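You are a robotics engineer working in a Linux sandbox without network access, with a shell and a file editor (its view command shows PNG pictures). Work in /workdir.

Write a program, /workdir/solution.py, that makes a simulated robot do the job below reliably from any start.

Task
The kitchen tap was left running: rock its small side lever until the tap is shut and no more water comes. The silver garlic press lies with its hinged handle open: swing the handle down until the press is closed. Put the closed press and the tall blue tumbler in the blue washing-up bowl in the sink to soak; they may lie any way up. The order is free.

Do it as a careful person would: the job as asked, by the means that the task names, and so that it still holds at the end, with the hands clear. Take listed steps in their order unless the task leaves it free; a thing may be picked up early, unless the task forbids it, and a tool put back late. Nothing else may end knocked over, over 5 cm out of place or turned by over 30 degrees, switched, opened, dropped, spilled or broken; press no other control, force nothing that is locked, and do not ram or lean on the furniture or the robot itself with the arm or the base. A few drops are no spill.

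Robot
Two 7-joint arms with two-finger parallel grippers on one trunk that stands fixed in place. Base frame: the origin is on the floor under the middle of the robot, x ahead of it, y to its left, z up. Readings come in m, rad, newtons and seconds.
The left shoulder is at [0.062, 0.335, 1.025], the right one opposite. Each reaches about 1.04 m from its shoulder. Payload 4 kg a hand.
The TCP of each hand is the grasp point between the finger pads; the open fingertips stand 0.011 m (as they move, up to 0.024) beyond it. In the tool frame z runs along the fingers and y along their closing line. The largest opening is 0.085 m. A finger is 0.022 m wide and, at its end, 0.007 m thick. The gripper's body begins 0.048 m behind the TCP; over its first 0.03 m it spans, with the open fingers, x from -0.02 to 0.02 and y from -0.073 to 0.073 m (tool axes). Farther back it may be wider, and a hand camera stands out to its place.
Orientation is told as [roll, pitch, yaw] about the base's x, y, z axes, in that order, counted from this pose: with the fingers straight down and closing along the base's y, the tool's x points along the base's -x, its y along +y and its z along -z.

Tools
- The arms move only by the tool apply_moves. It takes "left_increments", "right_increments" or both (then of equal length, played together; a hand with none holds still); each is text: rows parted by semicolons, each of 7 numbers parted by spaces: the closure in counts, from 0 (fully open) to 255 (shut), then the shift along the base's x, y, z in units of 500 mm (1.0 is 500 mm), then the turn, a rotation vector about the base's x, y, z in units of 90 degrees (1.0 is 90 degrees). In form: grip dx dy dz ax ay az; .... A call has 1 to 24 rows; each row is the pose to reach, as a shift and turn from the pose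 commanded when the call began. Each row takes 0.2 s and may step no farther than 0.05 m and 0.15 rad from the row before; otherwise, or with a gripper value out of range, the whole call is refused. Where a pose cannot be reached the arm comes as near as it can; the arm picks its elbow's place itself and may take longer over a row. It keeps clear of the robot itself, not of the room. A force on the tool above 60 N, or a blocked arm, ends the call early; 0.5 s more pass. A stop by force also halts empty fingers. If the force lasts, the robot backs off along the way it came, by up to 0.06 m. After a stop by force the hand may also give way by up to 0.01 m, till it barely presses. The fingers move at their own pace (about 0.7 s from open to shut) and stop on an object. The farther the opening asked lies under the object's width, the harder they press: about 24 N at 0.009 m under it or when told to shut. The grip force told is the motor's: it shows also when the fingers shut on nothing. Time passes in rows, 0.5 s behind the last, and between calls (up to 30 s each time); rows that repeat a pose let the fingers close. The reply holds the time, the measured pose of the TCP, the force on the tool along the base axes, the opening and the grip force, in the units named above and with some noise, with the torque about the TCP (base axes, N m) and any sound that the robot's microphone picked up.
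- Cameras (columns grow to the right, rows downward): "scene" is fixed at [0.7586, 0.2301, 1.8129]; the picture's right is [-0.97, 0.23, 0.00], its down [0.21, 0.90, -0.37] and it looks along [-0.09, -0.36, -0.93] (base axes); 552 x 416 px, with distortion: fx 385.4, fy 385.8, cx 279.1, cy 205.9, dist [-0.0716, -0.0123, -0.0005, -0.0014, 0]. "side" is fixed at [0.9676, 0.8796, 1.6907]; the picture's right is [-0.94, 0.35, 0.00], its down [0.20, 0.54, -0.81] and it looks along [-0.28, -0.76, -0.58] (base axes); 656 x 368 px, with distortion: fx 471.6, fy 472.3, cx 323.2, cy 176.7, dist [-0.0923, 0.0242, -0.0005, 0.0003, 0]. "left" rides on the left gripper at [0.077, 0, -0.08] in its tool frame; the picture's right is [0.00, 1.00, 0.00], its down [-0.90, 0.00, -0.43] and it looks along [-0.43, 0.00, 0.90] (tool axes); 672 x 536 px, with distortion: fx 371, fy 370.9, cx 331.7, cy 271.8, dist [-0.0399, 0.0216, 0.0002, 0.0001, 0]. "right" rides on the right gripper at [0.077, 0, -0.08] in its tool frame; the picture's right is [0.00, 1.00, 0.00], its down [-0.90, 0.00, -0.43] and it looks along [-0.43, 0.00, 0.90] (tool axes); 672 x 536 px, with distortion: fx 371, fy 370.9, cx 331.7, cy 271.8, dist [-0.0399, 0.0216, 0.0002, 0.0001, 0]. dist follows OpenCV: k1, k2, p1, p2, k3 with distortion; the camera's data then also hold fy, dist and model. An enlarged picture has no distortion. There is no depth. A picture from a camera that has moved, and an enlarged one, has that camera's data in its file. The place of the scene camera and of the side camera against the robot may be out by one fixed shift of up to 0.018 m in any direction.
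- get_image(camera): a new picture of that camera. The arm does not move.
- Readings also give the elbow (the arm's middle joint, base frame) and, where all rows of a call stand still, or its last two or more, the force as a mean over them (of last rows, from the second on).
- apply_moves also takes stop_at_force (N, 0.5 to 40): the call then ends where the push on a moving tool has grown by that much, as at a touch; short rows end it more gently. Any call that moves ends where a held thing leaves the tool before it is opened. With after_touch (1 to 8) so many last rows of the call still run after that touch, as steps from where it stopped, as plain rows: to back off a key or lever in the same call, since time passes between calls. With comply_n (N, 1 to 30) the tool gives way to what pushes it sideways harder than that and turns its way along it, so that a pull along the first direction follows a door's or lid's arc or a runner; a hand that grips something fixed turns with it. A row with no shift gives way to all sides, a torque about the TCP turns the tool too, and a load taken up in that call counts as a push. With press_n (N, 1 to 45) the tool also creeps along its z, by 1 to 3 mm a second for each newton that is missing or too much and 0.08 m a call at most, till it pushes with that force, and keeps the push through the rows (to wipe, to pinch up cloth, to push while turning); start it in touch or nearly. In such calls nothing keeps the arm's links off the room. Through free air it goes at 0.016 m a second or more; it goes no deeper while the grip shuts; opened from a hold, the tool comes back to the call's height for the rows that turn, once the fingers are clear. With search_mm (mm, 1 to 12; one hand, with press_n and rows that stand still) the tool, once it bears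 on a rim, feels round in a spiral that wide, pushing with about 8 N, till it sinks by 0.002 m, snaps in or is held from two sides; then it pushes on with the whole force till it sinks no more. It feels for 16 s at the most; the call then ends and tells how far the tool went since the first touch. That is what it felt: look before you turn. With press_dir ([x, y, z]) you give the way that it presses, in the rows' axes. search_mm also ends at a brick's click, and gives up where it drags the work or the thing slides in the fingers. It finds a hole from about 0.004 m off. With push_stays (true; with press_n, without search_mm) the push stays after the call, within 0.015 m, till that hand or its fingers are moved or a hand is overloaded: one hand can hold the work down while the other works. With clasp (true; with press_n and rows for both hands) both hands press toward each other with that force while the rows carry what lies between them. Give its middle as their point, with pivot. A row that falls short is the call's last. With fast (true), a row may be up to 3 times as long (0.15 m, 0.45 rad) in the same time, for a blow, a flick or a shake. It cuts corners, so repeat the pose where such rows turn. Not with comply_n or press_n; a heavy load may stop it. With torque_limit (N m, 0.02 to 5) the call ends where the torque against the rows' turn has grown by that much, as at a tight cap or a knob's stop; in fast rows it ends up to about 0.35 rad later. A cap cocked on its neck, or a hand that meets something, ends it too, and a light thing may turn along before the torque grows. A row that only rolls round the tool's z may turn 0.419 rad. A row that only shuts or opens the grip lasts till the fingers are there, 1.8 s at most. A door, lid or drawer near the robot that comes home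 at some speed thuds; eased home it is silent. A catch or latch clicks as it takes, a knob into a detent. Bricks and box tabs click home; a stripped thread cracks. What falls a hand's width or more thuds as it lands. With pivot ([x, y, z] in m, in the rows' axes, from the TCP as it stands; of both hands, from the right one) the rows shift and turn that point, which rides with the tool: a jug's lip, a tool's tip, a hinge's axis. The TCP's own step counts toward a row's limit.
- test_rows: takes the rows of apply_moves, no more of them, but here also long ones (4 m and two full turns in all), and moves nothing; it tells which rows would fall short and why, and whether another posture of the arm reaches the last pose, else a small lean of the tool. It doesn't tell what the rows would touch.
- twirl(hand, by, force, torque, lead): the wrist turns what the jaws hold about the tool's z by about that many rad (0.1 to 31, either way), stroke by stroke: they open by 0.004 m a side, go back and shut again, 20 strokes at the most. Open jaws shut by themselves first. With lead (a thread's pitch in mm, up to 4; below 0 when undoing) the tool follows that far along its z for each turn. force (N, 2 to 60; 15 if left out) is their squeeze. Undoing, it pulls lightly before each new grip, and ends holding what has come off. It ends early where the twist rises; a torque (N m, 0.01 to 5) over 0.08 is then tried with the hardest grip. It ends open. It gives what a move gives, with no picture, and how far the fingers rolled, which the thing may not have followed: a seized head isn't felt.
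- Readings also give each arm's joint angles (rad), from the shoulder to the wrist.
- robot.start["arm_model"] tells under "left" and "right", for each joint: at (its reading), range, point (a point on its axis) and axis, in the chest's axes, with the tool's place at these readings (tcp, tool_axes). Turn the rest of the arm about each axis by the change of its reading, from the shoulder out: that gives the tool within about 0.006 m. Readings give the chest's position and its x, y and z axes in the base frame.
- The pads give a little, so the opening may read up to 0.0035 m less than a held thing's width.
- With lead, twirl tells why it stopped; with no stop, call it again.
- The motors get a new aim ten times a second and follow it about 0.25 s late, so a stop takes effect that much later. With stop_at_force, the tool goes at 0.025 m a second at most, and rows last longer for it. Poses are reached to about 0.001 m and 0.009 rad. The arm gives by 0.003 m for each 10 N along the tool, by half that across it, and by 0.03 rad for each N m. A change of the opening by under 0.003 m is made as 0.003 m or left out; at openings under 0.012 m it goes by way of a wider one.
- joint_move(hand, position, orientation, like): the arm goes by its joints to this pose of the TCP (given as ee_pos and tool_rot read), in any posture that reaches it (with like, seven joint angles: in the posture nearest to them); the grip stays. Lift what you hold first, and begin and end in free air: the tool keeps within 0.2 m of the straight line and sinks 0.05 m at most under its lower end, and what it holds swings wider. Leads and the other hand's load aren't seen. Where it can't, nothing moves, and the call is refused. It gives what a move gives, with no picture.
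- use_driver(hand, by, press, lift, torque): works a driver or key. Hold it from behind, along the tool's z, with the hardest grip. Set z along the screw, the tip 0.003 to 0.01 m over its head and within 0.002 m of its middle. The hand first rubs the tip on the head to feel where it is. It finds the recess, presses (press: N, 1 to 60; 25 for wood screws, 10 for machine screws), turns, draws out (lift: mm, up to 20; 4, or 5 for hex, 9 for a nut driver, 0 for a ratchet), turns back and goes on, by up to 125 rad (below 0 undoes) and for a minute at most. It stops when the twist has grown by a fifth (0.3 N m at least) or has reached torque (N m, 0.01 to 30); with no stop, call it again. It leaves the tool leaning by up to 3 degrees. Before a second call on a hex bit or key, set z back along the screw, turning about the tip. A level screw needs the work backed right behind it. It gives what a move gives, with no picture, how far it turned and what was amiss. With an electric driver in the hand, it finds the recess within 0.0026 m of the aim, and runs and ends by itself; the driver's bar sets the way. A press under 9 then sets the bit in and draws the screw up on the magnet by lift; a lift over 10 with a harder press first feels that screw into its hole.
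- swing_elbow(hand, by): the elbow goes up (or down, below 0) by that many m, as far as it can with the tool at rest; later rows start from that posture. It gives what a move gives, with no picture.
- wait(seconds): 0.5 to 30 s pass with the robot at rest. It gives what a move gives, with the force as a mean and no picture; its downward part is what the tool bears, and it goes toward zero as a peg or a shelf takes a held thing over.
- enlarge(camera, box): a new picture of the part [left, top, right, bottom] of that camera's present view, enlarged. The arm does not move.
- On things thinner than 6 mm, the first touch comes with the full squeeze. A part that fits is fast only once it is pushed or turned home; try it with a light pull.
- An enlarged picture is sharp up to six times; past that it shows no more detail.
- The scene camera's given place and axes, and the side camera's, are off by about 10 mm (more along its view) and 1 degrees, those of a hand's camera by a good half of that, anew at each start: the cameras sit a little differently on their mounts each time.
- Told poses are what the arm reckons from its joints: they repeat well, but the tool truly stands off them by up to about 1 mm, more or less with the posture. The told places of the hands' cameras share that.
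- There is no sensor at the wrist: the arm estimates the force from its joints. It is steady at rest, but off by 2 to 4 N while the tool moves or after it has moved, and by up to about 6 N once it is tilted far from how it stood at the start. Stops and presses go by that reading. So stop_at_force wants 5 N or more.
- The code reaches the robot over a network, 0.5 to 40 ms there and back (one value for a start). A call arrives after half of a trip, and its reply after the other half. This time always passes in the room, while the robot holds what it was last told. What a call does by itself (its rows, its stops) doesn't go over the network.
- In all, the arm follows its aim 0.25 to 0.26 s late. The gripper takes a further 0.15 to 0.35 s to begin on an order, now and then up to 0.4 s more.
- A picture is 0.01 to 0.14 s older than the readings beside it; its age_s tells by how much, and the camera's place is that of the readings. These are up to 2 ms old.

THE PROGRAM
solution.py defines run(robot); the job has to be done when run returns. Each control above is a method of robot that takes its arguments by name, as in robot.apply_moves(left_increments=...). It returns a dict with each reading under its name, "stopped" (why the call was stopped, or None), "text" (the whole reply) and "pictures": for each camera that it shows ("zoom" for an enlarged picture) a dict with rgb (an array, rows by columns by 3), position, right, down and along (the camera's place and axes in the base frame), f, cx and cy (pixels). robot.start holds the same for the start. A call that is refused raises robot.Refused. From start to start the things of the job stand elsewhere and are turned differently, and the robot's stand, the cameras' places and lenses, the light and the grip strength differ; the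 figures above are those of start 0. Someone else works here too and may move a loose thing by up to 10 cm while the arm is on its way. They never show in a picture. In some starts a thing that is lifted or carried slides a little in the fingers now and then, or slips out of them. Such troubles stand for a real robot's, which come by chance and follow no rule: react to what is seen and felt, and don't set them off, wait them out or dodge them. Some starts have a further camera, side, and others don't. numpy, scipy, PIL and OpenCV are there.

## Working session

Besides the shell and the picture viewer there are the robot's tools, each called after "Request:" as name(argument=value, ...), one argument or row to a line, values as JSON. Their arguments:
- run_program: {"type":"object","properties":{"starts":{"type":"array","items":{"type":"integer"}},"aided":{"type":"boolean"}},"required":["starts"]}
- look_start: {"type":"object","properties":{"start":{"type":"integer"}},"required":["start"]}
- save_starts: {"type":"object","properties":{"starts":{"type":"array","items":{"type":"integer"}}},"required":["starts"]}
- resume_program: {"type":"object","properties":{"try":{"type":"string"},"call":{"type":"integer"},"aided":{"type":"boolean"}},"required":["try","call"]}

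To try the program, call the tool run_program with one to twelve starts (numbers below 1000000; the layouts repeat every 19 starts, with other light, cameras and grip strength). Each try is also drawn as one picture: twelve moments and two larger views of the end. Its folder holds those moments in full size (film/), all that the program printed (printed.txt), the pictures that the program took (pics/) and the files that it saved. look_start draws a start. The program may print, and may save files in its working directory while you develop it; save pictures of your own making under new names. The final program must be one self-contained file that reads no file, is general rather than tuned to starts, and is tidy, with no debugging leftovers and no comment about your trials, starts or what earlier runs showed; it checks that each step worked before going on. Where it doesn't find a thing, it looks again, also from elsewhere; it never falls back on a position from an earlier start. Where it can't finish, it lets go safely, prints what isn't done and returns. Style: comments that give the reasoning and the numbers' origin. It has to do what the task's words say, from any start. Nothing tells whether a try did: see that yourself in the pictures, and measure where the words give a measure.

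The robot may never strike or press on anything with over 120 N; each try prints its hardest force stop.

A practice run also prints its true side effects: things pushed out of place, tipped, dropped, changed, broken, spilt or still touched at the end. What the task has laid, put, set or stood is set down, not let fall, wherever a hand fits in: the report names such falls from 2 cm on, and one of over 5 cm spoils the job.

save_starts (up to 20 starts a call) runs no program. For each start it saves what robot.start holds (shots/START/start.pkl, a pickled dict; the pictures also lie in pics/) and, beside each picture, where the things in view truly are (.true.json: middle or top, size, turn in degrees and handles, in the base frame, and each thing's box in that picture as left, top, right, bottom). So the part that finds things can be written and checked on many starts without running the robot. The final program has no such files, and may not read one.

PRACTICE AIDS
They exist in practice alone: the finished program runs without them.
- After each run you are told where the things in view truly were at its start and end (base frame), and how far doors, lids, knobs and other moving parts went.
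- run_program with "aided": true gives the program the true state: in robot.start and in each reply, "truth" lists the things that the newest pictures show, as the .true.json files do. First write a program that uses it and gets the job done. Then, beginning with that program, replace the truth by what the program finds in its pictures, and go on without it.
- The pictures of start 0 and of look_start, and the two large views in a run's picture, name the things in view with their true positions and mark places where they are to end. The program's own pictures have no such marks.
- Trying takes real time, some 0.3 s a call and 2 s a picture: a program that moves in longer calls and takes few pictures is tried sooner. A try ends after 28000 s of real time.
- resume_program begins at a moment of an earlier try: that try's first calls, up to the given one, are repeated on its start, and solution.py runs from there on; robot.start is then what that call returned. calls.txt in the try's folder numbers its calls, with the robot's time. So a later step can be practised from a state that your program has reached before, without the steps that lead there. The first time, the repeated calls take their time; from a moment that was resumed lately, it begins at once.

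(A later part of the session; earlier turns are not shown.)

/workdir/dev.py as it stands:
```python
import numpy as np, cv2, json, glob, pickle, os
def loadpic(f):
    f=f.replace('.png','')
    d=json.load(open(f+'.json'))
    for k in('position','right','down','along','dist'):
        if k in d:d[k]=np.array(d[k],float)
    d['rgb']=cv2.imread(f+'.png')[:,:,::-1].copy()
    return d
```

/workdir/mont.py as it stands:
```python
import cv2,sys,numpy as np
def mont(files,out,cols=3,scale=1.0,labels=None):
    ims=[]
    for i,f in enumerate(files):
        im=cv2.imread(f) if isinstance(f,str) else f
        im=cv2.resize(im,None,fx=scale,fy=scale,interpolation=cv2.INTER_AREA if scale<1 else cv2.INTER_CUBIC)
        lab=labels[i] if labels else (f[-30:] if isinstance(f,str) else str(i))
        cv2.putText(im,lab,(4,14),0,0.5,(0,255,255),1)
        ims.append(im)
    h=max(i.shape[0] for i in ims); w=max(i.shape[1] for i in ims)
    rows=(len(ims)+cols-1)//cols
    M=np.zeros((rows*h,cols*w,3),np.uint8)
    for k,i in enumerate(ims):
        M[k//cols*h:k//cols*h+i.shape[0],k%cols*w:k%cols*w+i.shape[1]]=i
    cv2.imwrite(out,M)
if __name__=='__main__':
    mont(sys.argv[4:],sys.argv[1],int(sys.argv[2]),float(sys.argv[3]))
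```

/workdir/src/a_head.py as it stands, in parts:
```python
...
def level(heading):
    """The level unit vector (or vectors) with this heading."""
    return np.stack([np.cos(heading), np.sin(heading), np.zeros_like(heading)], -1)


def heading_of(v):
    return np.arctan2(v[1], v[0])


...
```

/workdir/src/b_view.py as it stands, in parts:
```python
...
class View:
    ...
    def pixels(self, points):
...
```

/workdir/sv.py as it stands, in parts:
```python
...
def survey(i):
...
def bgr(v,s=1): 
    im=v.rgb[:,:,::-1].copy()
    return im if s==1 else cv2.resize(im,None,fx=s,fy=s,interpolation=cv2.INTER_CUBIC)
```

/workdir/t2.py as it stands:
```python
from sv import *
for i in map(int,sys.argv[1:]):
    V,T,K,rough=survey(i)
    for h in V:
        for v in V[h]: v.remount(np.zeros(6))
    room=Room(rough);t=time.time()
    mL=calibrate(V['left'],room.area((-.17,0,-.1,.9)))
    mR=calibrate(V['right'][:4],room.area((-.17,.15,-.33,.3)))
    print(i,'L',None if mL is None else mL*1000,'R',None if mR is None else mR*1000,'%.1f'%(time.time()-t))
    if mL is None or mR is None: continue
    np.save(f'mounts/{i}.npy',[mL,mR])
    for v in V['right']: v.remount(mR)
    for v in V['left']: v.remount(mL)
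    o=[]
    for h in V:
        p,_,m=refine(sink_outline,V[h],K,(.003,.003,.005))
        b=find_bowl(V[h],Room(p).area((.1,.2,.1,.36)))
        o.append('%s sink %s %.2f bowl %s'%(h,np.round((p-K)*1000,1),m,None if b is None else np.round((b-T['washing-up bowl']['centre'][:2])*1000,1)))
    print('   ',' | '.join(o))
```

Request:
run_program(
  starts=[1,2,3,4,5,6,7,8,9,10,11,12],
  aided=true,
)

```text
start 1: the program ran to its end; ended at 46 s after 15 calls; force stops 0; side effects: none; picture: runs/009_start1/film.png
truly, at the start (base frame, m): kitchen tap middle [0.948, -0.301, 0.965], turned to 14.0 degrees (shut 0.0, open 40.0); garlic press handle middle [0.51, -0.301, 0.988], turned to 59.9 degrees (shut 0.0, open 115.0); garlic press middle [0.523, -0.25, 0.916], turned 166.0 degrees; washing-up bowl middle [0.785, -0.135, 0.798], turned 180.0 degrees; tall tumbler middle [0.546, 0.213, 1.003], turned 35.0 degrees; mug middle [0.717, 0.28, 0.952], turned 140.0 degrees
truly, at the end (base frame, m): kitchen tap middle [0.948, -0.301, 0.965], turned to 14.0 degrees (shut 0.0, open 40.0); garlic press handle middle [0.51, -0.301, 0.988], turned to 59.9 degrees (shut 0.0, open 115.0); garlic press middle [0.523, -0.25, 0.916], turned 166.0 degrees; washing-up bowl middle [0.785, -0.135, 0.798], turned 180.0 degrees; tall tumbler middle [0.546, 0.213, 1.003], turned 35.0 degrees; hand soap bottle pump middle [0.881, -0.403, 1.103], slid to -0.0 (shut 0.0, open 0.014); dish rag middle [0.924, -0.176, 1.162], its own corners [[0.954, -0.197, 1.102], [0.903, -0.139, 1.109], [0.9, -0.161, 1.118], [0.942, -0.223, 1.122]], 24% lying open; hand soap bottle middle [0.895, -0.403, 0.99], turned -90.0 degrees; dish paste tub middle [0.825, -0.493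, 0.965], turned 180.0 degrees; dish brush middle [0.998, -0.438, 1.04], turned 180.0 degrees; sponge basket middle [0.815, -0.525, 0.938], turned 180.0 degrees; dish soap bottle middle [0.968, -0.528, 1.077], turned -90.0 degrees; sponge middle [0.798, -0.582, 1.008]; brush pot middle [0.998, -0.438, 0.958], turned 180.0 degrees; soap block middle [0.8, -0.567, 0.949], turned 180.0 degrees; dish soap bottle pump middle [0.954, -0.528, 1.278], slid to -0.0 (shut 0.0, open 0.014)
truly, parts that move: kitchen tap turns from 0 (shut) to 40 (open) degrees: 14 at the start, 14 to 14 on the way, 14 at the end; garlic press handle turns from 0 (shut) to 115 (open) degrees: 59.9 at the start, 59.9 to 59.9 on the way, 59.9 at the end; hand soap bottle pump slides from 0 (shut) to 14 (open) mm: -0 at the start, -0 to -0 on the way, -0 at the end; dish soap bottle pump slides from 0 (shut) to 14 (open) mm: -0 at the start, -0 to -0 on the way, -0 at the end

start 2: the program ran to its end; ended at 46 s after 15 calls; force stops 0; side effects: none; picture: runs/009_start2/film.png
truly, at the start (base frame, m): kitchen tap middle [0.948, -0.201, 0.965], turned to 14.0 degrees (shut 0.0, open 40.0); garlic press handle middle [0.551, -0.496, 0.988], turned to 59.9 degrees (shut 0.0, open 115.0); garlic press middle [0.586, -0.457, 0.916], turned 138.0 degrees; washing-up bowl middle [0.785, -0.035, 0.798], turned 180.0 degrees; tall tumbler middle [0.526, 0.313, 1.003], turned -28.0 degrees
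truly, at the end (base frame, m): kitchen tap middle [0.948, -0.201, 0.965], turned to 14.0 degrees (shut 0.0, open 40.0); garlic press handle middle [0.551, -0.496, 0.988], turned to 59.9 degrees (shut 0.0, open 115.0); garlic press middle [0.586, -0.457, 0.916], turned 138.0 degrees; washing-up bowl middle [0.785, -0.035, 0.798], turned 180.0 degrees; tall tumbler middle [0.526, 0.313, 1.003], turned -28.0 degrees; hand soap bottle pump middle [0.881, -0.303, 1.103], slid to -0.0 (shut 0.0, open 0.014); dish rag middle [0.924, -0.076, 1.162], its own corners [[0.954, -0.097, 1.102], [0.904, -0.039, 1.109], [0.9, -0.061, 1.118], [0.942, -0.123, 1.122]], 24% lying open; hand soap bottle middle [0.895, -0.303, 0.99], turned -90.0 degrees; dish paste tub middle [0.825, -0.393, 0.965], turned 180.0 degrees; dish brush middle [0.998, -0.338, 1.04], turned 180.0 degrees; sponge basket middle [0.815, -0.425, 0.938], turned 180.0 degrees; dish soap bottle middle [0.968, -0.428, 1.077], turned -90.0 degrees; brush pot middle [0.998, -0.338, 0.958], turned 180.0 degrees; sponge middle [0.798, -0.482, 1.008]; soap block middle [0.8, -0.467, 0.949], turned 180.0 degrees; dish soap bottle pump middle [0.954, -0.428, 1.278], slid to -0.0 (shut 0.0, open 0.014)
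truly, parts that move: kitchen tap turns from 0 (shut) to 40 (open) degrees: 14 at the start, 14 to 14 on the way, 14 at the end; garlic press handle turns from 0 (shut) to 115 (open) degrees: 59.9 at the start, 59.9 to 59.9 on the way, 59.9 at the end; hand soap bottle pump slides from 0 (shut) to 14 (open) mm: -0 at the start, -0 to -0 on the way, -0 at the end; dish soap bottle pump slides from 0 (shut) to 14 (open) mm: -0 at the start, -0 to -0 on the way, -0 at the end

start 3: the program ran to its end; ended at 47 s after 15 calls; force stops 0; side effects: none; picture: runs/009_start3/film.png
truly, at the start (base frame, m): kitchen tap middle [0.948, -0.151, 0.965], turned to 14.0 degrees (shut 0.0, open 40.0); garlic press handle middle [0.509, -0.284, 0.988], turned to 59.9 degrees (shut 0.0, open 115.0); garlic press middle [0.521, -0.233, 0.916], turned 168.0 degrees; washing-up bowl middle [0.785, 0.015, 0.798], turned 180.0 degrees; tall tumbler middle [0.539, 0.53, 1.003], turned 50.0 degrees; floral tea towel middle [0.585, -0.572, 1.213], its own corners [[0.584, -0.585, 1.485], [0.655, -0.602, 1.194], [0.596, -0.574, 0.989], [0.491, -0.606, 1.106]], 11% lying open
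truly, at the end (base frame, m): kitchen tap middle [0.948, -0.151, 0.965], turned to 14.0 degrees (shut 0.0, open 40.0); garlic press handle middle [0.509, -0.284, 0.988], turned to 59.9 degrees (shut 0.0, open 115.0); garlic press middle [0.521, -0.233, 0.916], turned 168.0 degrees; washing-up bowl middle [0.785, 0.015, 0.798], turned 180.0 degrees; tall tumbler middle [0.539, 0.53, 1.003], turned 50.0 degrees; hand soap bottle pump middle [0.881, -0.253, 1.103], slid to -0.0 (shut 0.0, open 0.014); dish rag middle [0.924, -0.026, 1.162], its own corners [[0.954, -0.047, 1.102], [0.904, 0.011, 1.109], [0.9, -0.011, 1.118], [0.942, -0.073, 1.122]], 24% lying open; hand soap bottle middle [0.895, -0.253, 0.99], turned -90.0 degrees; dish paste tub middle [0.825, -0.343, 0.965], turned 180.0 degrees; dish brush middle [0.998, -0.288, 1.04], turned 180.0 degrees; sponge basket middle [0.815, -0.375, 0.938], turned 180.0 degrees; brush pot middle [0.998, -0.288, 0.958], turned 180.0 degrees; dish soap bottle middle [0.968, -0.378, 1.077], turned -90.0 degrees; sponge middle [0.798, -0.432, 1.008]; soap block middle [0.8, -0.417, 0.949], turned 180.0 degrees; spare tile middle [1.06, -0.16, 1.312], turned 180.0 degrees
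truly, parts that move: kitchen tap turns from 0 (shut) to 40 (open) degrees: 14 at the start, 14 to 14 on the way, 14 at the end; garlic press handle turns from 0 (shut) to 115 (open) degrees: 59.9 at the start, 59.9 to 59.9 on the way, 59.9 at the end; hand soap bottle pump slides from 0 (shut) to 14 (open) mm: -0 at the start, -0 to -0 on the way, -0 at the end; dish soap bottle pump slides from 0 (shut) to 14 (open) mm: -0 at the start, -0 to -0 on the way, -0 at the end

start 4: the program ran to its end; ended at 47 s after 15 calls; force stops 0; side effects: none; picture: runs/009_start4/film.png
truly, at the start (base frame, m): kitchen tap middle [0.948, -0.101, 0.965], turned to 14.0 degrees (shut 0.0, open 40.0); garlic press handle middle [0.502, -0.214, 0.988], turned to 59.9 degrees (shut 0.0, open 115.0); garlic press middle [0.52, -0.264, 0.916], turned 20.0 degrees; washing-up bowl middle [0.785, 0.065, 0.798], turned 180.0 degrees; tall tumbler middle [0.547, 0.134, 1.003], turned -108.0 degrees; floral tea towel middle [0.585, -0.522, 1.213], its own corners [[0.584, -0.535, 1.485], [0.655, -0.552, 1.194], [0.596, -0.524, 0.989], [0.491, -0.556, 1.106]], 11% lying open
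truly, at the end (base frame, m): kitchen tap middle [0.948, -0.101, 0.965], turned to 14.0 degrees (shut 0.0, open 40.0); garlic press handle middle [0.502, -0.214, 0.988], turned to 59.9 degrees (shut 0.0, open 115.0); garlic press middle [0.52, -0.264, 0.916], turned 20.0 degrees; washing-up bowl middle [0.785, 0.065, 0.798], turned 180.0 degrees; tall tumbler middle [0.547, 0.134, 1.003], turned -108.0 degrees; hand soap bottle pump middle [0.881, -0.203, 1.103], slid to -0.0 (shut 0.0, open 0.014); hand soap bottle middle [0.895, -0.203, 0.99], turned -90.0 degrees; dish rag middle [0.924, 0.024, 1.162], its own corners [[0.954, 0.003, 1.102], [0.904, 0.061, 1.109], [0.9, 0.039, 1.118], [0.942, -0.023, 1.122]], 24% lying open; dish paste tub middle [0.825, -0.293, 0.965], turned 180.0 degrees; dish brush middle [0.998, -0.238, 1.04], turned 180.0 degrees; sponge basket middle [0.815, -0.325, 0.938], turned 180.0 degrees; dish soap bottle middle [0.968, -0.328, 1.077], turned -90.0 degrees; sponge middle [0.798, -0.382, 1.008]; brush pot middle [0.998, -0.238, 0.958], turned 180.0 degrees; soap block middle [0.8, -0.367, 0.949], turned 180.0 degrees; dish soap bottle pump middle [0.954, -0.328, 1.278], slid to -0.0 (shut 0.0, open 0.014)
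truly, parts that move: kitchen tap turns from 0 (shut) to 40 (open) degrees: 14 at the start, 14 to 14 on the way, 14 at the end; garlic press handle turns from 0 (shut) to 115 (open) degrees: 59.9 at the start, 59.9 to 59.9 on the way, 59.9 at the end; hand soap bottle pump slides from 0 (shut) to 14 (open) mm: -0 at the start, -0 to -0 on the way, -0 at the end; dish soap bottle pump slides from 0 (shut) to 14 (open) mm: -0 at the start, -0 to -0 on the way, -0 at the end

start 5: the program ran to its end; ended at 48 s after 15 calls; force stops 0; side effects: none; picture: runs/009_start5/film.png
truly, at the start (base frame, m): kitchen tap middle [0.948, -0.101, 0.965], turned to 14.0 degrees (shut 0.0, open 40.0); garlic press handle middle [0.641, -0.381, 0.988], turned to 59.9 degrees (shut 0.0, open 115.0); garlic press middle [0.589, -0.375, 0.916], turned -97.0 degrees; washing-up bowl middle [0.785, 0.065, 0.798], turned 180.0 degrees; tall tumbler middle [0.544, 0.227, 1.003], turned -164.0 degrees; floral tea towel middle [0.585, -0.522, 1.213], its own corners [[0.584, -0.535, 1.485], [0.655, -0.552, 1.194], [0.596, -0.524, 0.989], [0.491, -0.556, 1.106]], 11% lying open; small pot holder middle [0.576, -0.544, 1.361], its own corners [[0.575, -0.545, 1.424], [0.522, -0.529, 1.361], [0.577, -0.541, 1.301], [0.631, -0.542, 1.363]], 34% lying open
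truly, at the end (base frame, m): kitchen tap middle [0.948, -0.101, 0.965], turned to 14.0 degrees (shut 0.0, open 40.0); garlic press handle middle [0.641, -0.381, 0.988], turned to 59.9 degrees (shut 0.0, open 115.0); garlic press middle [0.589, -0.375, 0.916], turned -97.0 degrees; washing-up bowl middle [0.785, 0.065, 0.798], turned 180.0 degrees; tall tumbler middle [0.544, 0.227, 1.003], turned -164.0 degrees; hand soap bottle pump middle [0.881, -0.203, 1.103], slid to -0.0 (shut 0.0, open 0.014); hand soap bottle middle [0.895, -0.203, 0.99], turned -90.0 degrees; dish rag middle [0.924, 0.024, 1.162], its own corners [[0.954, 0.003, 1.102], [0.904, 0.061, 1.109], [0.9, 0.039, 1.118], [0.942, -0.023, 1.122]], 24% lying open; dish paste tub middle [0.825, -0.293, 0.965], turned 180.0 degrees; dish brush middle [0.998, -0.238, 1.04], turned 180.0 degrees; sponge basket middle [0.815, -0.325, 0.938], turned 180.0 degrees; sponge middle [0.798, -0.382, 1.008]; dish soap bottle middle [0.968, -0.328, 1.077], turned -90.0 degrees; soap block middle [0.8, -0.367, 0.949], turned 180.0 degrees; brush pot middle [0.998, -0.238, 0.958], turned 180.0 degrees; dish soap bottle pump middle [0.954, -0.328, 1.278], slid to -0.0 (shut 0.0, open 0.014)
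truly, parts that move: kitchen tap turns from 0 (shut) to 40 (open) degrees: 14 at the start, 14 to 14 on the way, 14 at the end; garlic press handle turns from 0 (shut) to 115 (open) degrees: 59.9 at the start, 59.9 to 59.9 on the way, 59.9 at the end; hand soap bottle pump slides from 0 (shut) to 14 (open) mm: -0 at the start, -0 to -0 on the way, -0 at the end; dish soap bottle pump slides from 0 (shut) to 14 (open) mm: -0 at the start, -0 to -0 on the way, -0 at the end

start 6: the program ran to its end; ended at 47 s after 15 calls; force stops 0; side effects: none; picture: runs/009_start6/film.png
truly, at the start (base frame, m): kitchen tap middle [0.948, -0.201, 0.965], turned to 14.0 degrees (shut 0.0, open 40.0); garlic press handle middle [0.6, -0.471, 0.988], turned to 59.9 degrees (shut 0.0, open 115.0); garlic press middle [0.597, -0.418, 0.916], turned -176.0 degrees; washing-up bowl middle [0.785, -0.035, 0.798], turned 180.0 degrees; tall tumbler middle [0.516, 0.442, 1.003], turned 132.0 degrees; floral tea towel middle [0.585, -0.622, 1.213], its own corners [[0.584, -0.635, 1.485], [0.655, -0.652, 1.194], [0.596, -0.624, 0.989], [0.491, -0.656, 1.106]], 11% lying open; small pot holder middle [0.576, -0.644, 1.361], its own corners [[0.575, -0.645, 1.424], [0.522, -0.629, 1.361], [0.577, -0.641, 1.301], [0.631, -0.642, 1.363]], 34% lying open; sponge middle [0.798, -0.482, 1.008]; magnetic list board middle [0.43, -0.802, 1.21], turned -90.0 degrees; marker pen middle [0.427, -0.802, 1.239], turned -90.0 degrees
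truly, at the end (base frame, m): kitchen tap middle [0.948, -0.201, 0.965], turned to 14.0 degrees (shut 0.0, open 40.0); garlic press handle middle [0.6, -0.471, 0.988], turned to 59.9 degrees (shut 0.0, open 115.0); garlic press middle [0.597, -0.418, 0.916], turned -176.0 degrees; washing-up bowl middle [0.785, -0.035, 0.798], turned 180.0 degrees; tall tumbler middle [0.516, 0.442, 1.003], turned 132.0 degrees; hand soap bottle pump middle [0.881, -0.303, 1.103], slid to -0.0 (shut 0.0, open 0.014); dish rag middle [0.924, -0.076, 1.162], its own corners [[0.954, -0.097, 1.102], [0.904, -0.039, 1.109], [0.9, -0.061, 1.118], [0.942, -0.123, 1.122]], 24% lying open; hand soap bottle middle [0.895, -0.303, 0.99], turned -90.0 degrees; dish paste tub middle [0.825, -0.393, 0.965], turned 180.0 degrees; dish brush middle [0.998, -0.338, 1.04], turned 180.0 degrees; brush pot middle [0.998, -0.338, 0.958], turned 180.0 degrees; dish soap bottle middle [0.968, -0.428, 1.077], turned -90.0 degrees; sponge basket middle [0.815, -0.425, 0.938], turned 180.0 degrees; sponge middle [0.798, -0.482, 1.008]; soap block middle [0.8, -0.467, 0.949], turned 180.0 degrees; dish soap bottle pump middle [0.954, -0.428, 1.278], slid to -0.0 (shut 0.0, open 0.014)
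truly, parts that move: kitchen tap turns from 0 (shut) to 40 (open) degrees: 14 at the start, 14 to 14 on the way, 14 at the end; garlic press handle turns from 0 (shut) to 115 (open) degrees: 59.9 at the start, 59.9 to 59.9 on the way, 59.9 at the end; hand soap bottle pump slides from 0 (shut) to 14 (open) mm: -0 at the start, -0 to -0 on the way, -0 at the end; dish soap bottle pump slides from 0 (shut) to 14 (open) mm: -0 at the start, -0 to -0 on the way, -0 at the end

start 7: the program ran to its end; ended at 46 s after 15 calls; force stops 0; side effects: none; picture: runs/009_start7/film.png
truly, at the start (base frame, m): kitchen tap middle [0.948, -0.201, 0.965], turned to 14.0 degrees (shut 0.0, open 40.0); garlic press handle middle [0.601, -0.328, 0.988], turned to 59.9 degrees (shut 0.0, open 115.0); garlic press middle [0.554, -0.352, 0.916], turned -63.0 degrees; washing-up bowl middle [0.785, -0.035, 0.798], turned 180.0 degrees; tall tumbler middle [0.518, 0.466, 1.003], turned -11.0 degrees; floral tea towel middle [0.585, -0.622, 1.213], its own corners [[0.584, -0.635, 1.485], [0.655, -0.652, 1.194], [0.596, -0.624, 0.989], [0.491, -0.656, 1.106]], 11% lying open
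truly, at the end (base frame, m): kitchen tap middle [0.948, -0.201, 0.965], turned to 14.0 degrees (shut 0.0, open 40.0); garlic press handle middle [0.601, -0.328, 0.988], turned to 59.9 degrees (shut 0.0, open 115.0); garlic press middle [0.554, -0.352, 0.916], turned -63.0 degrees; washing-up bowl middle [0.785, -0.035, 0.798], turned 180.0 degrees; tall tumbler middle [0.518, 0.466, 1.003], turned -11.0 degrees; hand soap bottle pump middle [0.881, -0.303, 1.103], slid to -0.0 (shut 0.0, open 0.014); dish rag middle [0.924, -0.076, 1.162], its own corners [[0.954, -0.097, 1.102], [0.904, -0.039, 1.109], [0.9, -0.061, 1.118], [0.942, -0.123, 1.122]], 24% lying open; hand soap bottle middle [0.895, -0.303, 0.99], turned -90.0 degrees; dish paste tub middle [0.825, -0.393, 0.965], turned 180.0 degrees; dish brush middle [0.998, -0.338, 1.04], turned 180.0 degrees; sponge basket middle [0.815, -0.425, 0.938], turned 180.0 degrees; dish soap bottle middle [0.968, -0.428, 1.077], turned -90.0 degrees; sponge middle [0.798, -0.482, 1.008]; brush pot middle [0.998, -0.338, 0.958], turned 180.0 degrees; soap block middle [0.8, -0.467, 0.949], turned 180.0 degrees; dish soap bottle pump middle [0.954, -0.428, 1.278], slid to -0.0 (shut 0.0, open 0.014)
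truly, parts that move: kitchen tap turns from 0 (shut) to 40 (open) degrees: 14 at the start, 14 to 14 on the way, 14 at the end; garlic press handle turns from 0 (shut) to 115 (open) degrees: 59.9 at the start, 59.9 to 59.9 on the way, 59.9 at the end; hand soap bottle pump slides from 0 (shut) to 14 (open) mm: -0 at the start, -0 to -0 on the way, -0 at the end; dish soap bottle pump slides from 0 (shut) to 14 (open) mm: -0 at the start, -0 to -0 on the way, -0 at the end

start 8: the program ran to its end; ended at 47 s after 15 calls; force stops 0; side effects: none; picture: runs/009_start8/film.png
truly, at the start (base frame, m): kitchen tap middle [0.948, -0.101, 0.965], turned to 14.0 degrees (shut 0.0, open 40.0); garlic press handle middle [0.515, -0.291, 0.988], turned to 59.9 degrees (shut 0.0, open 115.0); garlic press middle [0.517, -0.238, 0.916], turned 178.0 degrees; washing-up bowl middle [0.785, 0.065, 0.798], turned 180.0 degrees; tall tumbler middle [0.561, 0.135, 1.003], turned -71.0 degrees; floral tea towel middle [0.585, -0.522, 1.213], its own corners [[0.584, -0.535, 1.485], [0.655, -0.552, 1.194], [0.596, -0.524, 0.989], [0.491, -0.556, 1.106]], 11% lying open
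truly, at the end (base frame, m): kitchen tap middle [0.948, -0.101, 0.965], turned to 14.0 degrees (shut 0.0, open 40.0); garlic press handle middle [0.515, -0.291, 0.988], turned to 59.9 degrees (shut 0.0, open 115.0); garlic press middle [0.517, -0.238, 0.916], turned 178.0 degrees; washing-up bowl middle [0.785, 0.065, 0.798], turned 180.0 degrees; tall tumbler middle [0.561, 0.135, 1.003], turned -71.0 degrees; hand soap bottle pump middle [0.881, -0.203, 1.103], slid to -0.0 (shut 0.0, open 0.014); hand soap bottle middle [0.895, -0.203, 0.99], turned -90.0 degrees; dish rag middle [0.924, 0.024, 1.162], its own corners [[0.954, 0.003, 1.102], [0.904, 0.061, 1.109], [0.9, 0.039, 1.118], [0.942, -0.023, 1.122]], 24% lying open; dish paste tub middle [0.825, -0.293, 0.965], turned 180.0 degrees; dish brush middle [0.998, -0.238, 1.04], turned 180.0 degrees; sponge basket middle [0.815, -0.325, 0.938], turned 180.0 degrees; sponge middle [0.798, -0.382, 1.008]; dish soap bottle middle [0.968, -0.328, 1.077], turned -90.0 degrees; soap block middle [0.8, -0.367, 0.949], turned 180.0 degrees; brush pot middle [0.998, -0.238, 0.958], turned 180.0 degrees; dish soap bottle pump middle [0.954, -0.328, 1.278], slid to -0.0 (shut 0.0, open 0.014)
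truly, parts that move: kitchen tap turns from 0 (shut) to 40 (open) degrees: 14 at the start, 14 to 14 on the way, 14 at the end; garlic press handle turns from 0 (shut) to 115 (open) degrees: 59.9 at the start, 59.9 to 59.9 on the way, 59.9 at the end; hand soap bottle pump slides from 0 (shut) to 14 (open) mm: -0 at the start, -0 to -0 on the way, -0 at the end; dish soap bottle pump slides from 0 (shut) to 14 (open) mm: -0 at the start, -0 to -0 on the way, -0 at the end

start 9: the program ran to its end; ended at 47 s after 15 calls; force stops 0; side effects: none; picture: runs/009_start9/film.png
truly, at the start (base frame, m): kitchen tap middle [0.948, -0.101, 0.965], turned to 14.0 degrees (shut 0.0, open 40.0); garlic press handle middle [0.562, -0.311, 0.988], turned to 59.9 degrees (shut 0.0, open 115.0); garlic press middle [0.541, -0.263, 0.916], turned -156.0 degrees; washing-up bowl middle [0.785, 0.065, 0.798], turned -180.0 degrees; tall tumbler middle [0.547, 0.559, 1.003], turned 146.0 degrees; floral tea towel middle [0.585, -0.521, 1.213], its own corners [[0.584, -0.535, 1.485], [0.655, -0.552, 1.194], [0.596, -0.524, 0.989], [0.491, -0.556, 1.106]], 11% lying open; small pot holder middle [0.576, -0.543, 1.361], its own corners [[0.575, -0.545, 1.424], [0.522, -0.529, 1.361], [0.577, -0.541, 1.301], [0.632, -0.542, 1.363]], 34% lying open; sponge middle [0.798, -0.381, 1.008]
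truly, at the end (base frame, m): kitchen tap middle [0.948, -0.101, 0.965], turned to 14.0 degrees (shut 0.0, open 40.0); garlic press handle middle [0.562, -0.311, 0.988], turned to 59.9 degrees (shut 0.0, open 115.0); garlic press middle [0.541, -0.263, 0.916], turned -156.0 degrees; washing-up bowl middle [0.785, 0.065, 0.798], turned -180.0 degrees; tall tumbler middle [0.547, 0.559, 1.003], turned 146.0 degrees; hand soap bottle pump middle [0.881, -0.203, 1.103], slid to -0.0 (shut 0.0, open 0.014); hand soap bottle middle [0.895, -0.203, 0.99], turned -90.0 degrees; dish rag middle [0.924, 0.024, 1.162], its own corners [[0.954, 0.003, 1.102], [0.904, 0.061, 1.109], [0.9, 0.04, 1.118], [0.942, -0.023, 1.122]], 24% lying open; dish paste tub middle [0.825, -0.293, 0.965], turned -180.0 degrees; dish brush middle [0.998, -0.238, 1.04], turned -180.0 degrees; dish soap bottle middle [0.968, -0.328, 1.077], turned -90.0 degrees; brush pot middle [0.998, -0.238, 0.958], turned -180.0 degrees; sponge basket middle [0.815, -0.325, 0.938], turned -180.0 degrees; sponge middle [0.798, -0.381, 1.008]; soap block middle [0.8, -0.367, 0.949], turned 180.0 degrees; dish soap bottle pump middle [0.954, -0.328, 1.278], slid to -0.0 (shut 0.0, open 0.014)
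truly, parts that move: kitchen tap turns from 0 (shut) to 40 (open) degrees: 14 at the start, 14 to 14 on the way, 14 at the end; garlic press handle turns from 0 (shut) to 115 (open) degrees: 59.9 at the start, 59.9 to 59.9 on the way, 59.9 at the end; hand soap bottle pump slides from 0 (shut) to 14 (open) mm: -0 at the start, -0 to -0 on the way, -0 at the end; dish soap bottle pump slides from 0 (shut) to 14 (open) mm: -0 at the start, -0 to -0 on the way, -0 at the end

start 10: the program ran to its end; ended at 47 s after 15 calls; force stops 0; side effects: none; picture: runs/009_start10/film.png
truly, at the start (base frame, m): kitchen tap middle [0.948, -0.101, 0.965], turned to 14.0 degrees (shut 0.0, open 40.0); garlic press handle middle [0.517, -0.189, 0.988], turned to 59.9 degrees (shut 0.0, open 115.0); garlic press middle [0.532, -0.139, 0.916], turned 163.0 degrees; washing-up bowl middle [0.785, 0.065, 0.798], turned 180.0 degrees; tall tumbler middle [0.559, 0.394, 1.003], turned 85.0 degrees
truly, at the end (base frame, m): kitchen tap middle [0.948, -0.101, 0.965], turned to 14.0 degrees (shut 0.0, open 40.0); garlic press handle middle [0.517, -0.189, 0.988], turned to 59.9 degrees (shut 0.0, open 115.0); garlic press middle [0.532, -0.139, 0.916], turned 163.0 degrees; washing-up bowl middle [0.785, 0.065, 0.798], turned 180.0 degrees; tall tumbler middle [0.559, 0.394, 1.003], turned 85.0 degrees; hand soap bottle pump middle [0.881, -0.203, 1.103], slid to -0.0 (shut 0.0, open 0.014); hand soap bottle middle [0.895, -0.203, 0.99], turned -90.0 degrees; dish rag middle [0.924, 0.024, 1.162], its own corners [[0.954, 0.003, 1.102], [0.904, 0.061, 1.109], [0.9, 0.039, 1.118], [0.942, -0.023, 1.122]], 24% lying open; dish paste tub middle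 [0.825, -0.293, 0.965], turned 180.0 degrees; dish brush middle [0.998, -0.238, 1.04], turned 180.0 degrees; sponge basket middle [0.815, -0.325, 0.938], turned 180.0 degrees; dish soap bottle middle [0.968, -0.328, 1.077], turned -90.0 degrees; sponge middle [0.798, -0.382, 1.008]; brush pot middle [0.998, -0.238, 0.958], turned 180.0 degrees; soap block middle [0.8, -0.367, 0.949], turned 180.0 degrees; dish soap bottle pump middle [0.954, -0.328, 1.278], slid to -0.0 (shut 0.0, open 0.014)
truly, parts that move: kitchen tap turns from 0 (shut) to 40 (open) degrees: 14 at the start, 14 to 14 on the way, 14 at the end; garlic press handle turns from 0 (shut) to 115 (open) degrees: 59.9 at the start, 59.9 to 59.9 on the way, 59.9 at the end; hand soap bottle pump slides from 0 (shut) to 14 (open) mm: -0 at the start, -0 to -0 on the way, -0 at the end; dish soap bottle pump slides from 0 (shut) to 14 (open) mm: -0 at the start, -0 to -0 on the way, -0 at the end

start 11: the program ran to its end; ended at 47 s after 15 calls; force stops 0; side effects: none; picture: runs/009_start11/film.png
truly, at the start (base frame, m): kitchen tap middle [0.948, -0.101, 0.965], turned to 14.0 degrees (shut 0.0, open 40.0); garlic press handle middle [0.505, -0.274, 0.988], turned to 59.9 degrees (shut 0.0, open 115.0); garlic press middle [0.501, -0.326, 0.916], turned -5.0 degrees; washing-up bowl middle [0.785, 0.065, 0.798], turned 180.0 degrees; tall tumbler middle [0.564, 0.499, 1.003], turned 98.0 degrees; floral tea towel middle [0.585, -0.522, 1.213], its own corners [[0.584, -0.535, 1.485], [0.655, -0.552, 1.194], [0.596, -0.524, 0.989], [0.491, -0.556, 1.106]], 11% lying open
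truly, at the end (base frame, m): kitchen tap middle [0.948, -0.101, 0.965], turned to 14.0 degrees (shut 0.0, open 40.0); garlic press handle middle [0.505, -0.274, 0.988], turned to 59.9 degrees (shut 0.0, open 115.0); garlic press middle [0.501, -0.326, 0.916], turned -5.0 degrees; washing-up bowl middle [0.785, 0.065, 0.798], turned 180.0 degrees; tall tumbler middle [0.564, 0.499, 1.003], turned 98.0 degrees; hand soap bottle pump middle [0.881, -0.203, 1.103], slid to -0.0 (shut 0.0, open 0.014); dish rag middle [0.924, 0.024, 1.162], its own corners [[0.954, 0.003, 1.102], [0.904, 0.061, 1.109], [0.9, 0.039, 1.118], [0.942, -0.023, 1.122]], 24% lying open; hand soap bottle middle [0.895, -0.203, 0.99], turned -90.0 degrees; dish paste tub middle [0.825, -0.293, 0.965], turned 180.0 degrees; dish brush middle [0.998, -0.238, 1.04], turned 180.0 degrees; sponge basket middle [0.815, -0.325, 0.938], turned 180.0 degrees; dish soap bottle middle [0.968, -0.328, 1.077], turned -90.0 degrees; brush pot middle [0.998, -0.238, 0.958], turned 180.0 degrees; sponge middle [0.798, -0.382, 1.008]; soap block middle [0.8, -0.367, 0.949], turned 180.0 degrees; dish soap bottle pump middle [0.954, -0.328, 1.278], slid to -0.0 (shut 0.0, open 0.014)
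truly, parts that move: kitchen tap turns from 0 (shut) to 40 (open) degrees: 14 at the start, 14 to 14 on the way, 14 at the end; garlic press handle turns from 0 (shut) to 115 (open) degrees: 59.9 at the start, 59.9 to 59.9 on the way, 59.9 at the end; hand soap bottle pump slides from 0 (shut) to 14 (open) mm: -0 at the start, -0 to -0 on the way, -0 at the end; dish soap bottle pump slides from 0 (shut) to 14 (open) mm: -0 at the start, -0 to -0 on the way, -0 at the end

start 12: the program ran to its end; ended at 46 s after 15 calls; force stops 0; side effects: none; picture: runs/009_start12/film.png
truly, at the start (base frame, m): kitchen tap middle [0.948, -0.151, 0.965], turned to 14.0 degrees (shut 0.0, open 40.0); garlic press handle middle [0.65, -0.352, 0.988], turned to 59.9 degrees (shut 0.0, open 115.0); garlic press middle [0.613, -0.389, 0.916], turned -45.0 degrees; washing-up bowl middle [0.785, 0.015, 0.798], turned 180.0 degrees; tall tumbler middle [0.559, 0.099, 1.003], turned -130.0 degrees
truly, at the end (base frame, m): kitchen tap middle [0.948, -0.151, 0.965], turned to 14.0 degrees (shut 0.0, open 40.0); garlic press handle middle [0.65, -0.352, 0.988], turned to 59.9 degrees (shut 0.0, open 115.0); garlic press middle [0.613, -0.389, 0.916], turned -45.0 degrees; washing-up bowl middle [0.785, 0.015, 0.798], turned 180.0 degrees; tall tumbler middle [0.559, 0.099, 1.003], turned -130.0 degrees; hand soap bottle pump middle [0.881, -0.253, 1.103], slid to -0.0 (shut 0.0, open 0.014); dish rag middle [0.924, -0.026, 1.162], its own corners [[0.954, -0.047, 1.102], [0.904, 0.011, 1.109], [0.9, -0.011, 1.118], [0.942, -0.073, 1.122]], 24% lying open; hand soap bottle middle [0.895, -0.253, 0.99], turned -90.0 degrees; dish paste tub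 middle [0.825, -0.343, 0.965], turned 180.0 degrees; dish brush middle [0.998, -0.288, 1.04], turned 180.0 degrees; dish soap bottle middle [0.968, -0.378, 1.077], turned -90.0 degrees; brush pot middle [0.998, -0.288, 0.958], turned 180.0 degrees; sponge basket middle [0.815, -0.375, 0.938], turned 180.0 degrees; sponge middle [0.798, -0.432, 1.008]; soap block middle [0.8, -0.417, 0.949], turned 180.0 degrees; dish soap bottle pump middle [0.954, -0.378, 1.278], slid to -0.0 (shut 0.0, open 0.014)
truly, parts that move: kitchen tap turns from 0 (shut) to 40 (open) degrees: 14 at the start, 14 to 14 on the way, 14 at the end; garlic press handle turns from 0 (shut) to 115 (open) degrees: 59.9 at the start, 59.9 to 59.9 on the way, 59.9 at the end; hand soap bottle pump slides from 0 (shut) to 14 (open) mm: -0 at the start, -0 to -0 on the way, -0 at the end; dish soap bottle pump slides from 0 (shut) to 14 (open) mm: -0 at the start, -0 to -0 on the way, -0 at the end
```

```bash
cd /workdir && cat runs/009_start*/printed.txt | head; python t2.py 1 2 3 4 5 6 7 8 9 10 11 12
```

```text
1 L [  1.8074  -0.2389   0.3037 -13.3253  -2.2879  -4.7084] R [ 5.0166  0.3442 -0.8146 -0.9585  2.6165 13.0787] 1.3
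    left sink [2.  1.6 2.3] 0.89 bowl [-1.3  1.3] | right sink [1.2 0.6 0.6] 0.88 bowl [-0.9 -1.5]
2 L [  3.1716   6.9752 -15.0322  16.1439  15.1497  -2.4883] R [ -1.3223  -2.7829  13.9648  11.967  -11.0598   7.8854] 1.4
    left sink [0.9 1.6 0.4] 0.95 bowl [0.  1.3] | right sink [0.5 0.8 0.7] 0.98 bowl [-0.3 -0.8]
3 L [-1.6299  2.8778  3.4959 -1.6128 -2.1436  1.3083] R [ 2.3807 -5.2826  0.799  -4.0031  0.3197 -2.2378] 1.3
    left sink [0.4 1.9 5.2] 0.84 bowl [-3.2  1.9] | right sink [0.9 0.4 0.7] 0.85 bowl [-1.3 -1.3]
4 L [-1.126   0.7989  3.622  -5.4866  1.1623 -3.7367] R [  7.7634  -2.3917   4.2512  -8.5088 -14.1809  -2.3847] 1.3
    left sink [-0.4  2.5 -0.7] 0.82 bowl [-3.6  1.7] | right sink [ 0.  -2.6 -1.6] 0.90 bowl [-0.7 -4.4]
5 L [ 1.04   -0.3061 -1.6305 -0.7283 -6.0208 15.7494] R [  4.7037  -1.8701 -13.6155   7.6429  -6.4542  -1.2884] 1.5
    left sink [0.9 1.7 4.5] 0.82 bowl [-2.9  1. ] | right sink [ 0.4 -0.2  0. ] 0.83 bowl [-2.3 -1.5]
6 L [ 1.7564 -0.7335 -5.6553 -2.0575 -7.728  13.5785] R [ 1.8617  4.1079 13.2533 -2.1879  1.767   1.5249] 1.2
    left sink [2.3 4.2 0.3] 0.81 bowl [-1.5  3.5] | right sink [ 0.9  3.  -3.4] 0.86 bowl [-0.9 -0.5]
7 L [-2.7805 -1.0505  0.6363  3.5435 11.0184  7.1088] R [ 1.2514  0.0513  7.2573  6.4156  3.947  -7.2822] 1.4
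    left sink [4.8 2.7 3.4] 0.90 bowl [0.8 1.9] | right sink [2.8 1.1 3.1] 0.89 bowl [-0.4 -1.2]
8 L [-1.5728  2.0999  4.5421 -0.5911  3.1761  8.0323] R [-1.5235 -1.5458 -3.4994  3.4923  5.7197  3.5649] 1.4
    left sink [0.5 2.9 1.2] 0.78 bowl [-2.7  2.4] | right sink [2.9 0.4 1.5] 0.84 bowl [ 0.3 -0.9]
9 L [-1.0145  1.8027  4.7732 -3.4663  1.3032 -5.3451] R [-1.8047 -4.0854  8.0091  5.0085  3.1496  4.2055] 1.6
    left sink [-0.3  2.7 -0.9] 0.90 bowl [-2.7  1.5] | right sink [1.2 0.4 0.6] 0.91 bowl [-0.9 -1.3]
10 L [-1.7458  0.0743  0.9262 -4.3036  2.3477  6.3128] R [ 4.0869  6.105  -2.3099  3.6483 -0.1261 -7.4602] 1.4
    left sink [1.8 1.6 2.6] 0.93 bowl [-1.1  1.1] | right sink [ 1.2 -1.3 -2.9] 0.91 bowl [-0.2 -3.6]
11 L [-1.3748 -7.0959 -8.1377 -9.2403  8.5895 -8.4521] R [ 1.3181  4.7357  5.5159 14.7859 11.045  -4.7032] 1.1
    left sink [3.3 2.5 3.3] 0.93 bowl [1.1 2. ] | right sink [ 0.8  0.9 -2. ] 0.92 bowl [ 0.4 -1.7]
12 L [  2.5255  -0.4634   9.9068 -10.2008 -12.4911   5.5082] R [-0.9112 -5.7764  8.7378  6.387  -5.4453  4.5612] 1.1
    left sink [ 1.   3.4 -1. ] 0.87 bowl [-1.3  2.6] | right sink [ 1.8  0.4 -3. ] 0.92 bowl [ 0.1 -1.6]
```

```bash
cd /workdir && python mont.py view/s.png 4 0.6 $(for i in 1 2 3 4 5 6 7 8 9 10 11 12; do ls runs/009_start$i/pics/*_right.png | sed -n 2p; done)
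```

```text
(no output)
```

View /workdir/view/s.png

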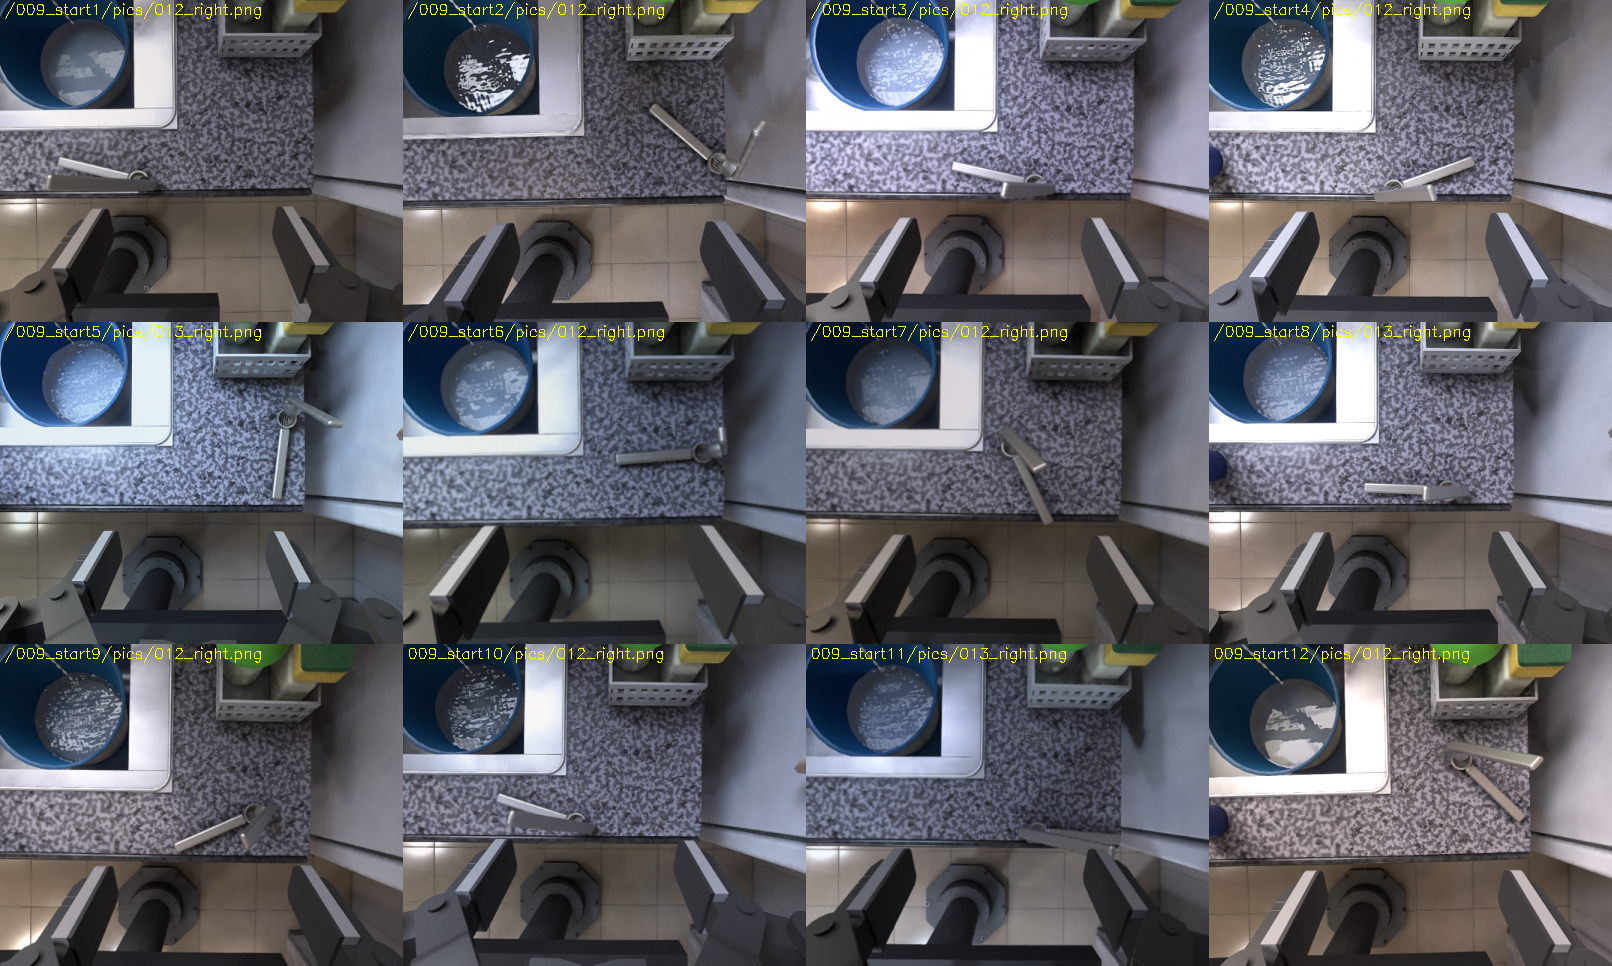

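```bash
cd /workdir && cat >> sv.py <<'EOF'
def true_press(T):
    t=T['garlic press'];yaw=np.radians(t['yaw_deg'] if 'yaw_deg' in t else t['turn_deg'] if 'turn_deg' in t else t['yaw'])
    u=np.array([np.sin(yaw),-np.cos(yaw),0]);c=np.array(t['centre'])
    h=c-.084*u
    return np.array([h[0],h[1],heading_of(u)])
def crop(v,pts,im=None,s=3,pad=25):
    px=v.pixels(np.array(pts));lo=np.maximum(px.min(0)-pad,0).astype(int);hi=(px.max(0)+pad).astype(int)
    if im is None: im=bgr(v,s)
    c=im[lo[1]*s:hi[1]*s,lo[0]*s:hi[0]*s]
    return c if c.size else np.zeros((10,10,3),np.uint8)
EOF
python - <<'EOF'
import json,glob
f=glob.glob('/workdir/shots/0/pics/*scene.true.json')[0]
for t in json.load(open(f))['things']:
    if 'press' in t['name'] or 'tumbler' in t['name']: print(t)
EOF
ls runs/00[3-6]_start0/pics | grep png | tr '\n' ' '
```

```text
{'name': 'garlic press handle', 'centre': [0.587, -0.25, 0.988], 'handles': [[0.566, -0.269, 1.044]], 'moves': 'turns', 'axis': [-0.69, 0.73, 0.0], 'pivot': [0.61, -0.228, 0.924], 'now': 59.9, 'shut_open': [0.0, 115.0], 'box': [291, 99, 317, 161]}
{'name': 'garlic press', 'centre': [0.549, -0.286, 0.916], 'size': [0.036, 0.178, 0.025], 'yaw': -47.0, 'tilt': 0, 'foot_top_z': [0.903, 0.928], 'box': [291, 113, 330, 163]}
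{'name': 'tall tumbler', 'centre': [0.548, 0.212, 1.003], 'size': [0.07, 0.071, 0.2], 'yaw': 176.0, 'tilt': 0, 'foot_top_z': [0.903, 1.103], 'box': [358, 292, 415, 337]}
000_left.png 000_right.png 000_scene.png 000_side.png 003_right.png 004_scene.png 006_right.png 008_right.png 010_right.png 011_side.png 012_scene.png 014_right.png 015_side.png 017_right.png 020_right.png 024_left.png 026_left.png 029_left.png 031_left.png 000_left.png 000_right.png 000_scene.png 000_side.png 008_right.png 010_right.png 012_right.png 015_right.png 017_right.png 019_right.png 021_right.png 023_right.png 027_right.png 028_side.png 000_left.png 000_right.png 000_scene.png 000_side.png 007_right.png 009_right.png 014_right.png 017_right.png 019_right.png 021_right.png 024_right.png 027_right.png 030_right.png 032_right.png 035_right.png 038_right.png 041_right.png 044_right.png 047_right.png 049_right.png 051_right.png 055_right.png 056_side.png 058_right.png 061_right.png 062_side.png 065_right.png 071_left.png 073_left.png 075_left.png 079_left.png 080_side.png 084_left.png 087_left.png 090_side.png 091_scene.png 045_right.png 048_right.png 050_right.png 052_right.png 054_right.png 056_right.png 058_right.png 060_right.png 063_right.png 065_right.png 
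```

```bash
cd /workdir && cat > t3.py <<'EOF'
from sv import *
ims=[]
for i in (0,2,3,5,7,12):
    V,T,K,rough=survey(i);p=true_press(T)
    h=np.r_[p[:2],.924];u=level(p[2])
    for v in V['right'][:3]:
        c=crop(v,[h,h+.173*u,h+.173*(u*.5+Z*.87)],pad=15)
        f=min(1,330/max(c.shape[:2]));ims.append(cv2.resize(c,None,fx=f,fy=f,interpolation=cv2.INTER_AREA))
mont(ims,'view/s.png',6)
mont([f'runs/005_start0/pics/{n}_right.png' for n in ('047','049','051','055','058','061')]+[f'runs/006_start0/pics/{n}_right.png' for n in ('048','050','052','054','056','058')],'view/t.png',4,.6)
EOF
python t3.py
```

```text
(no output)
```

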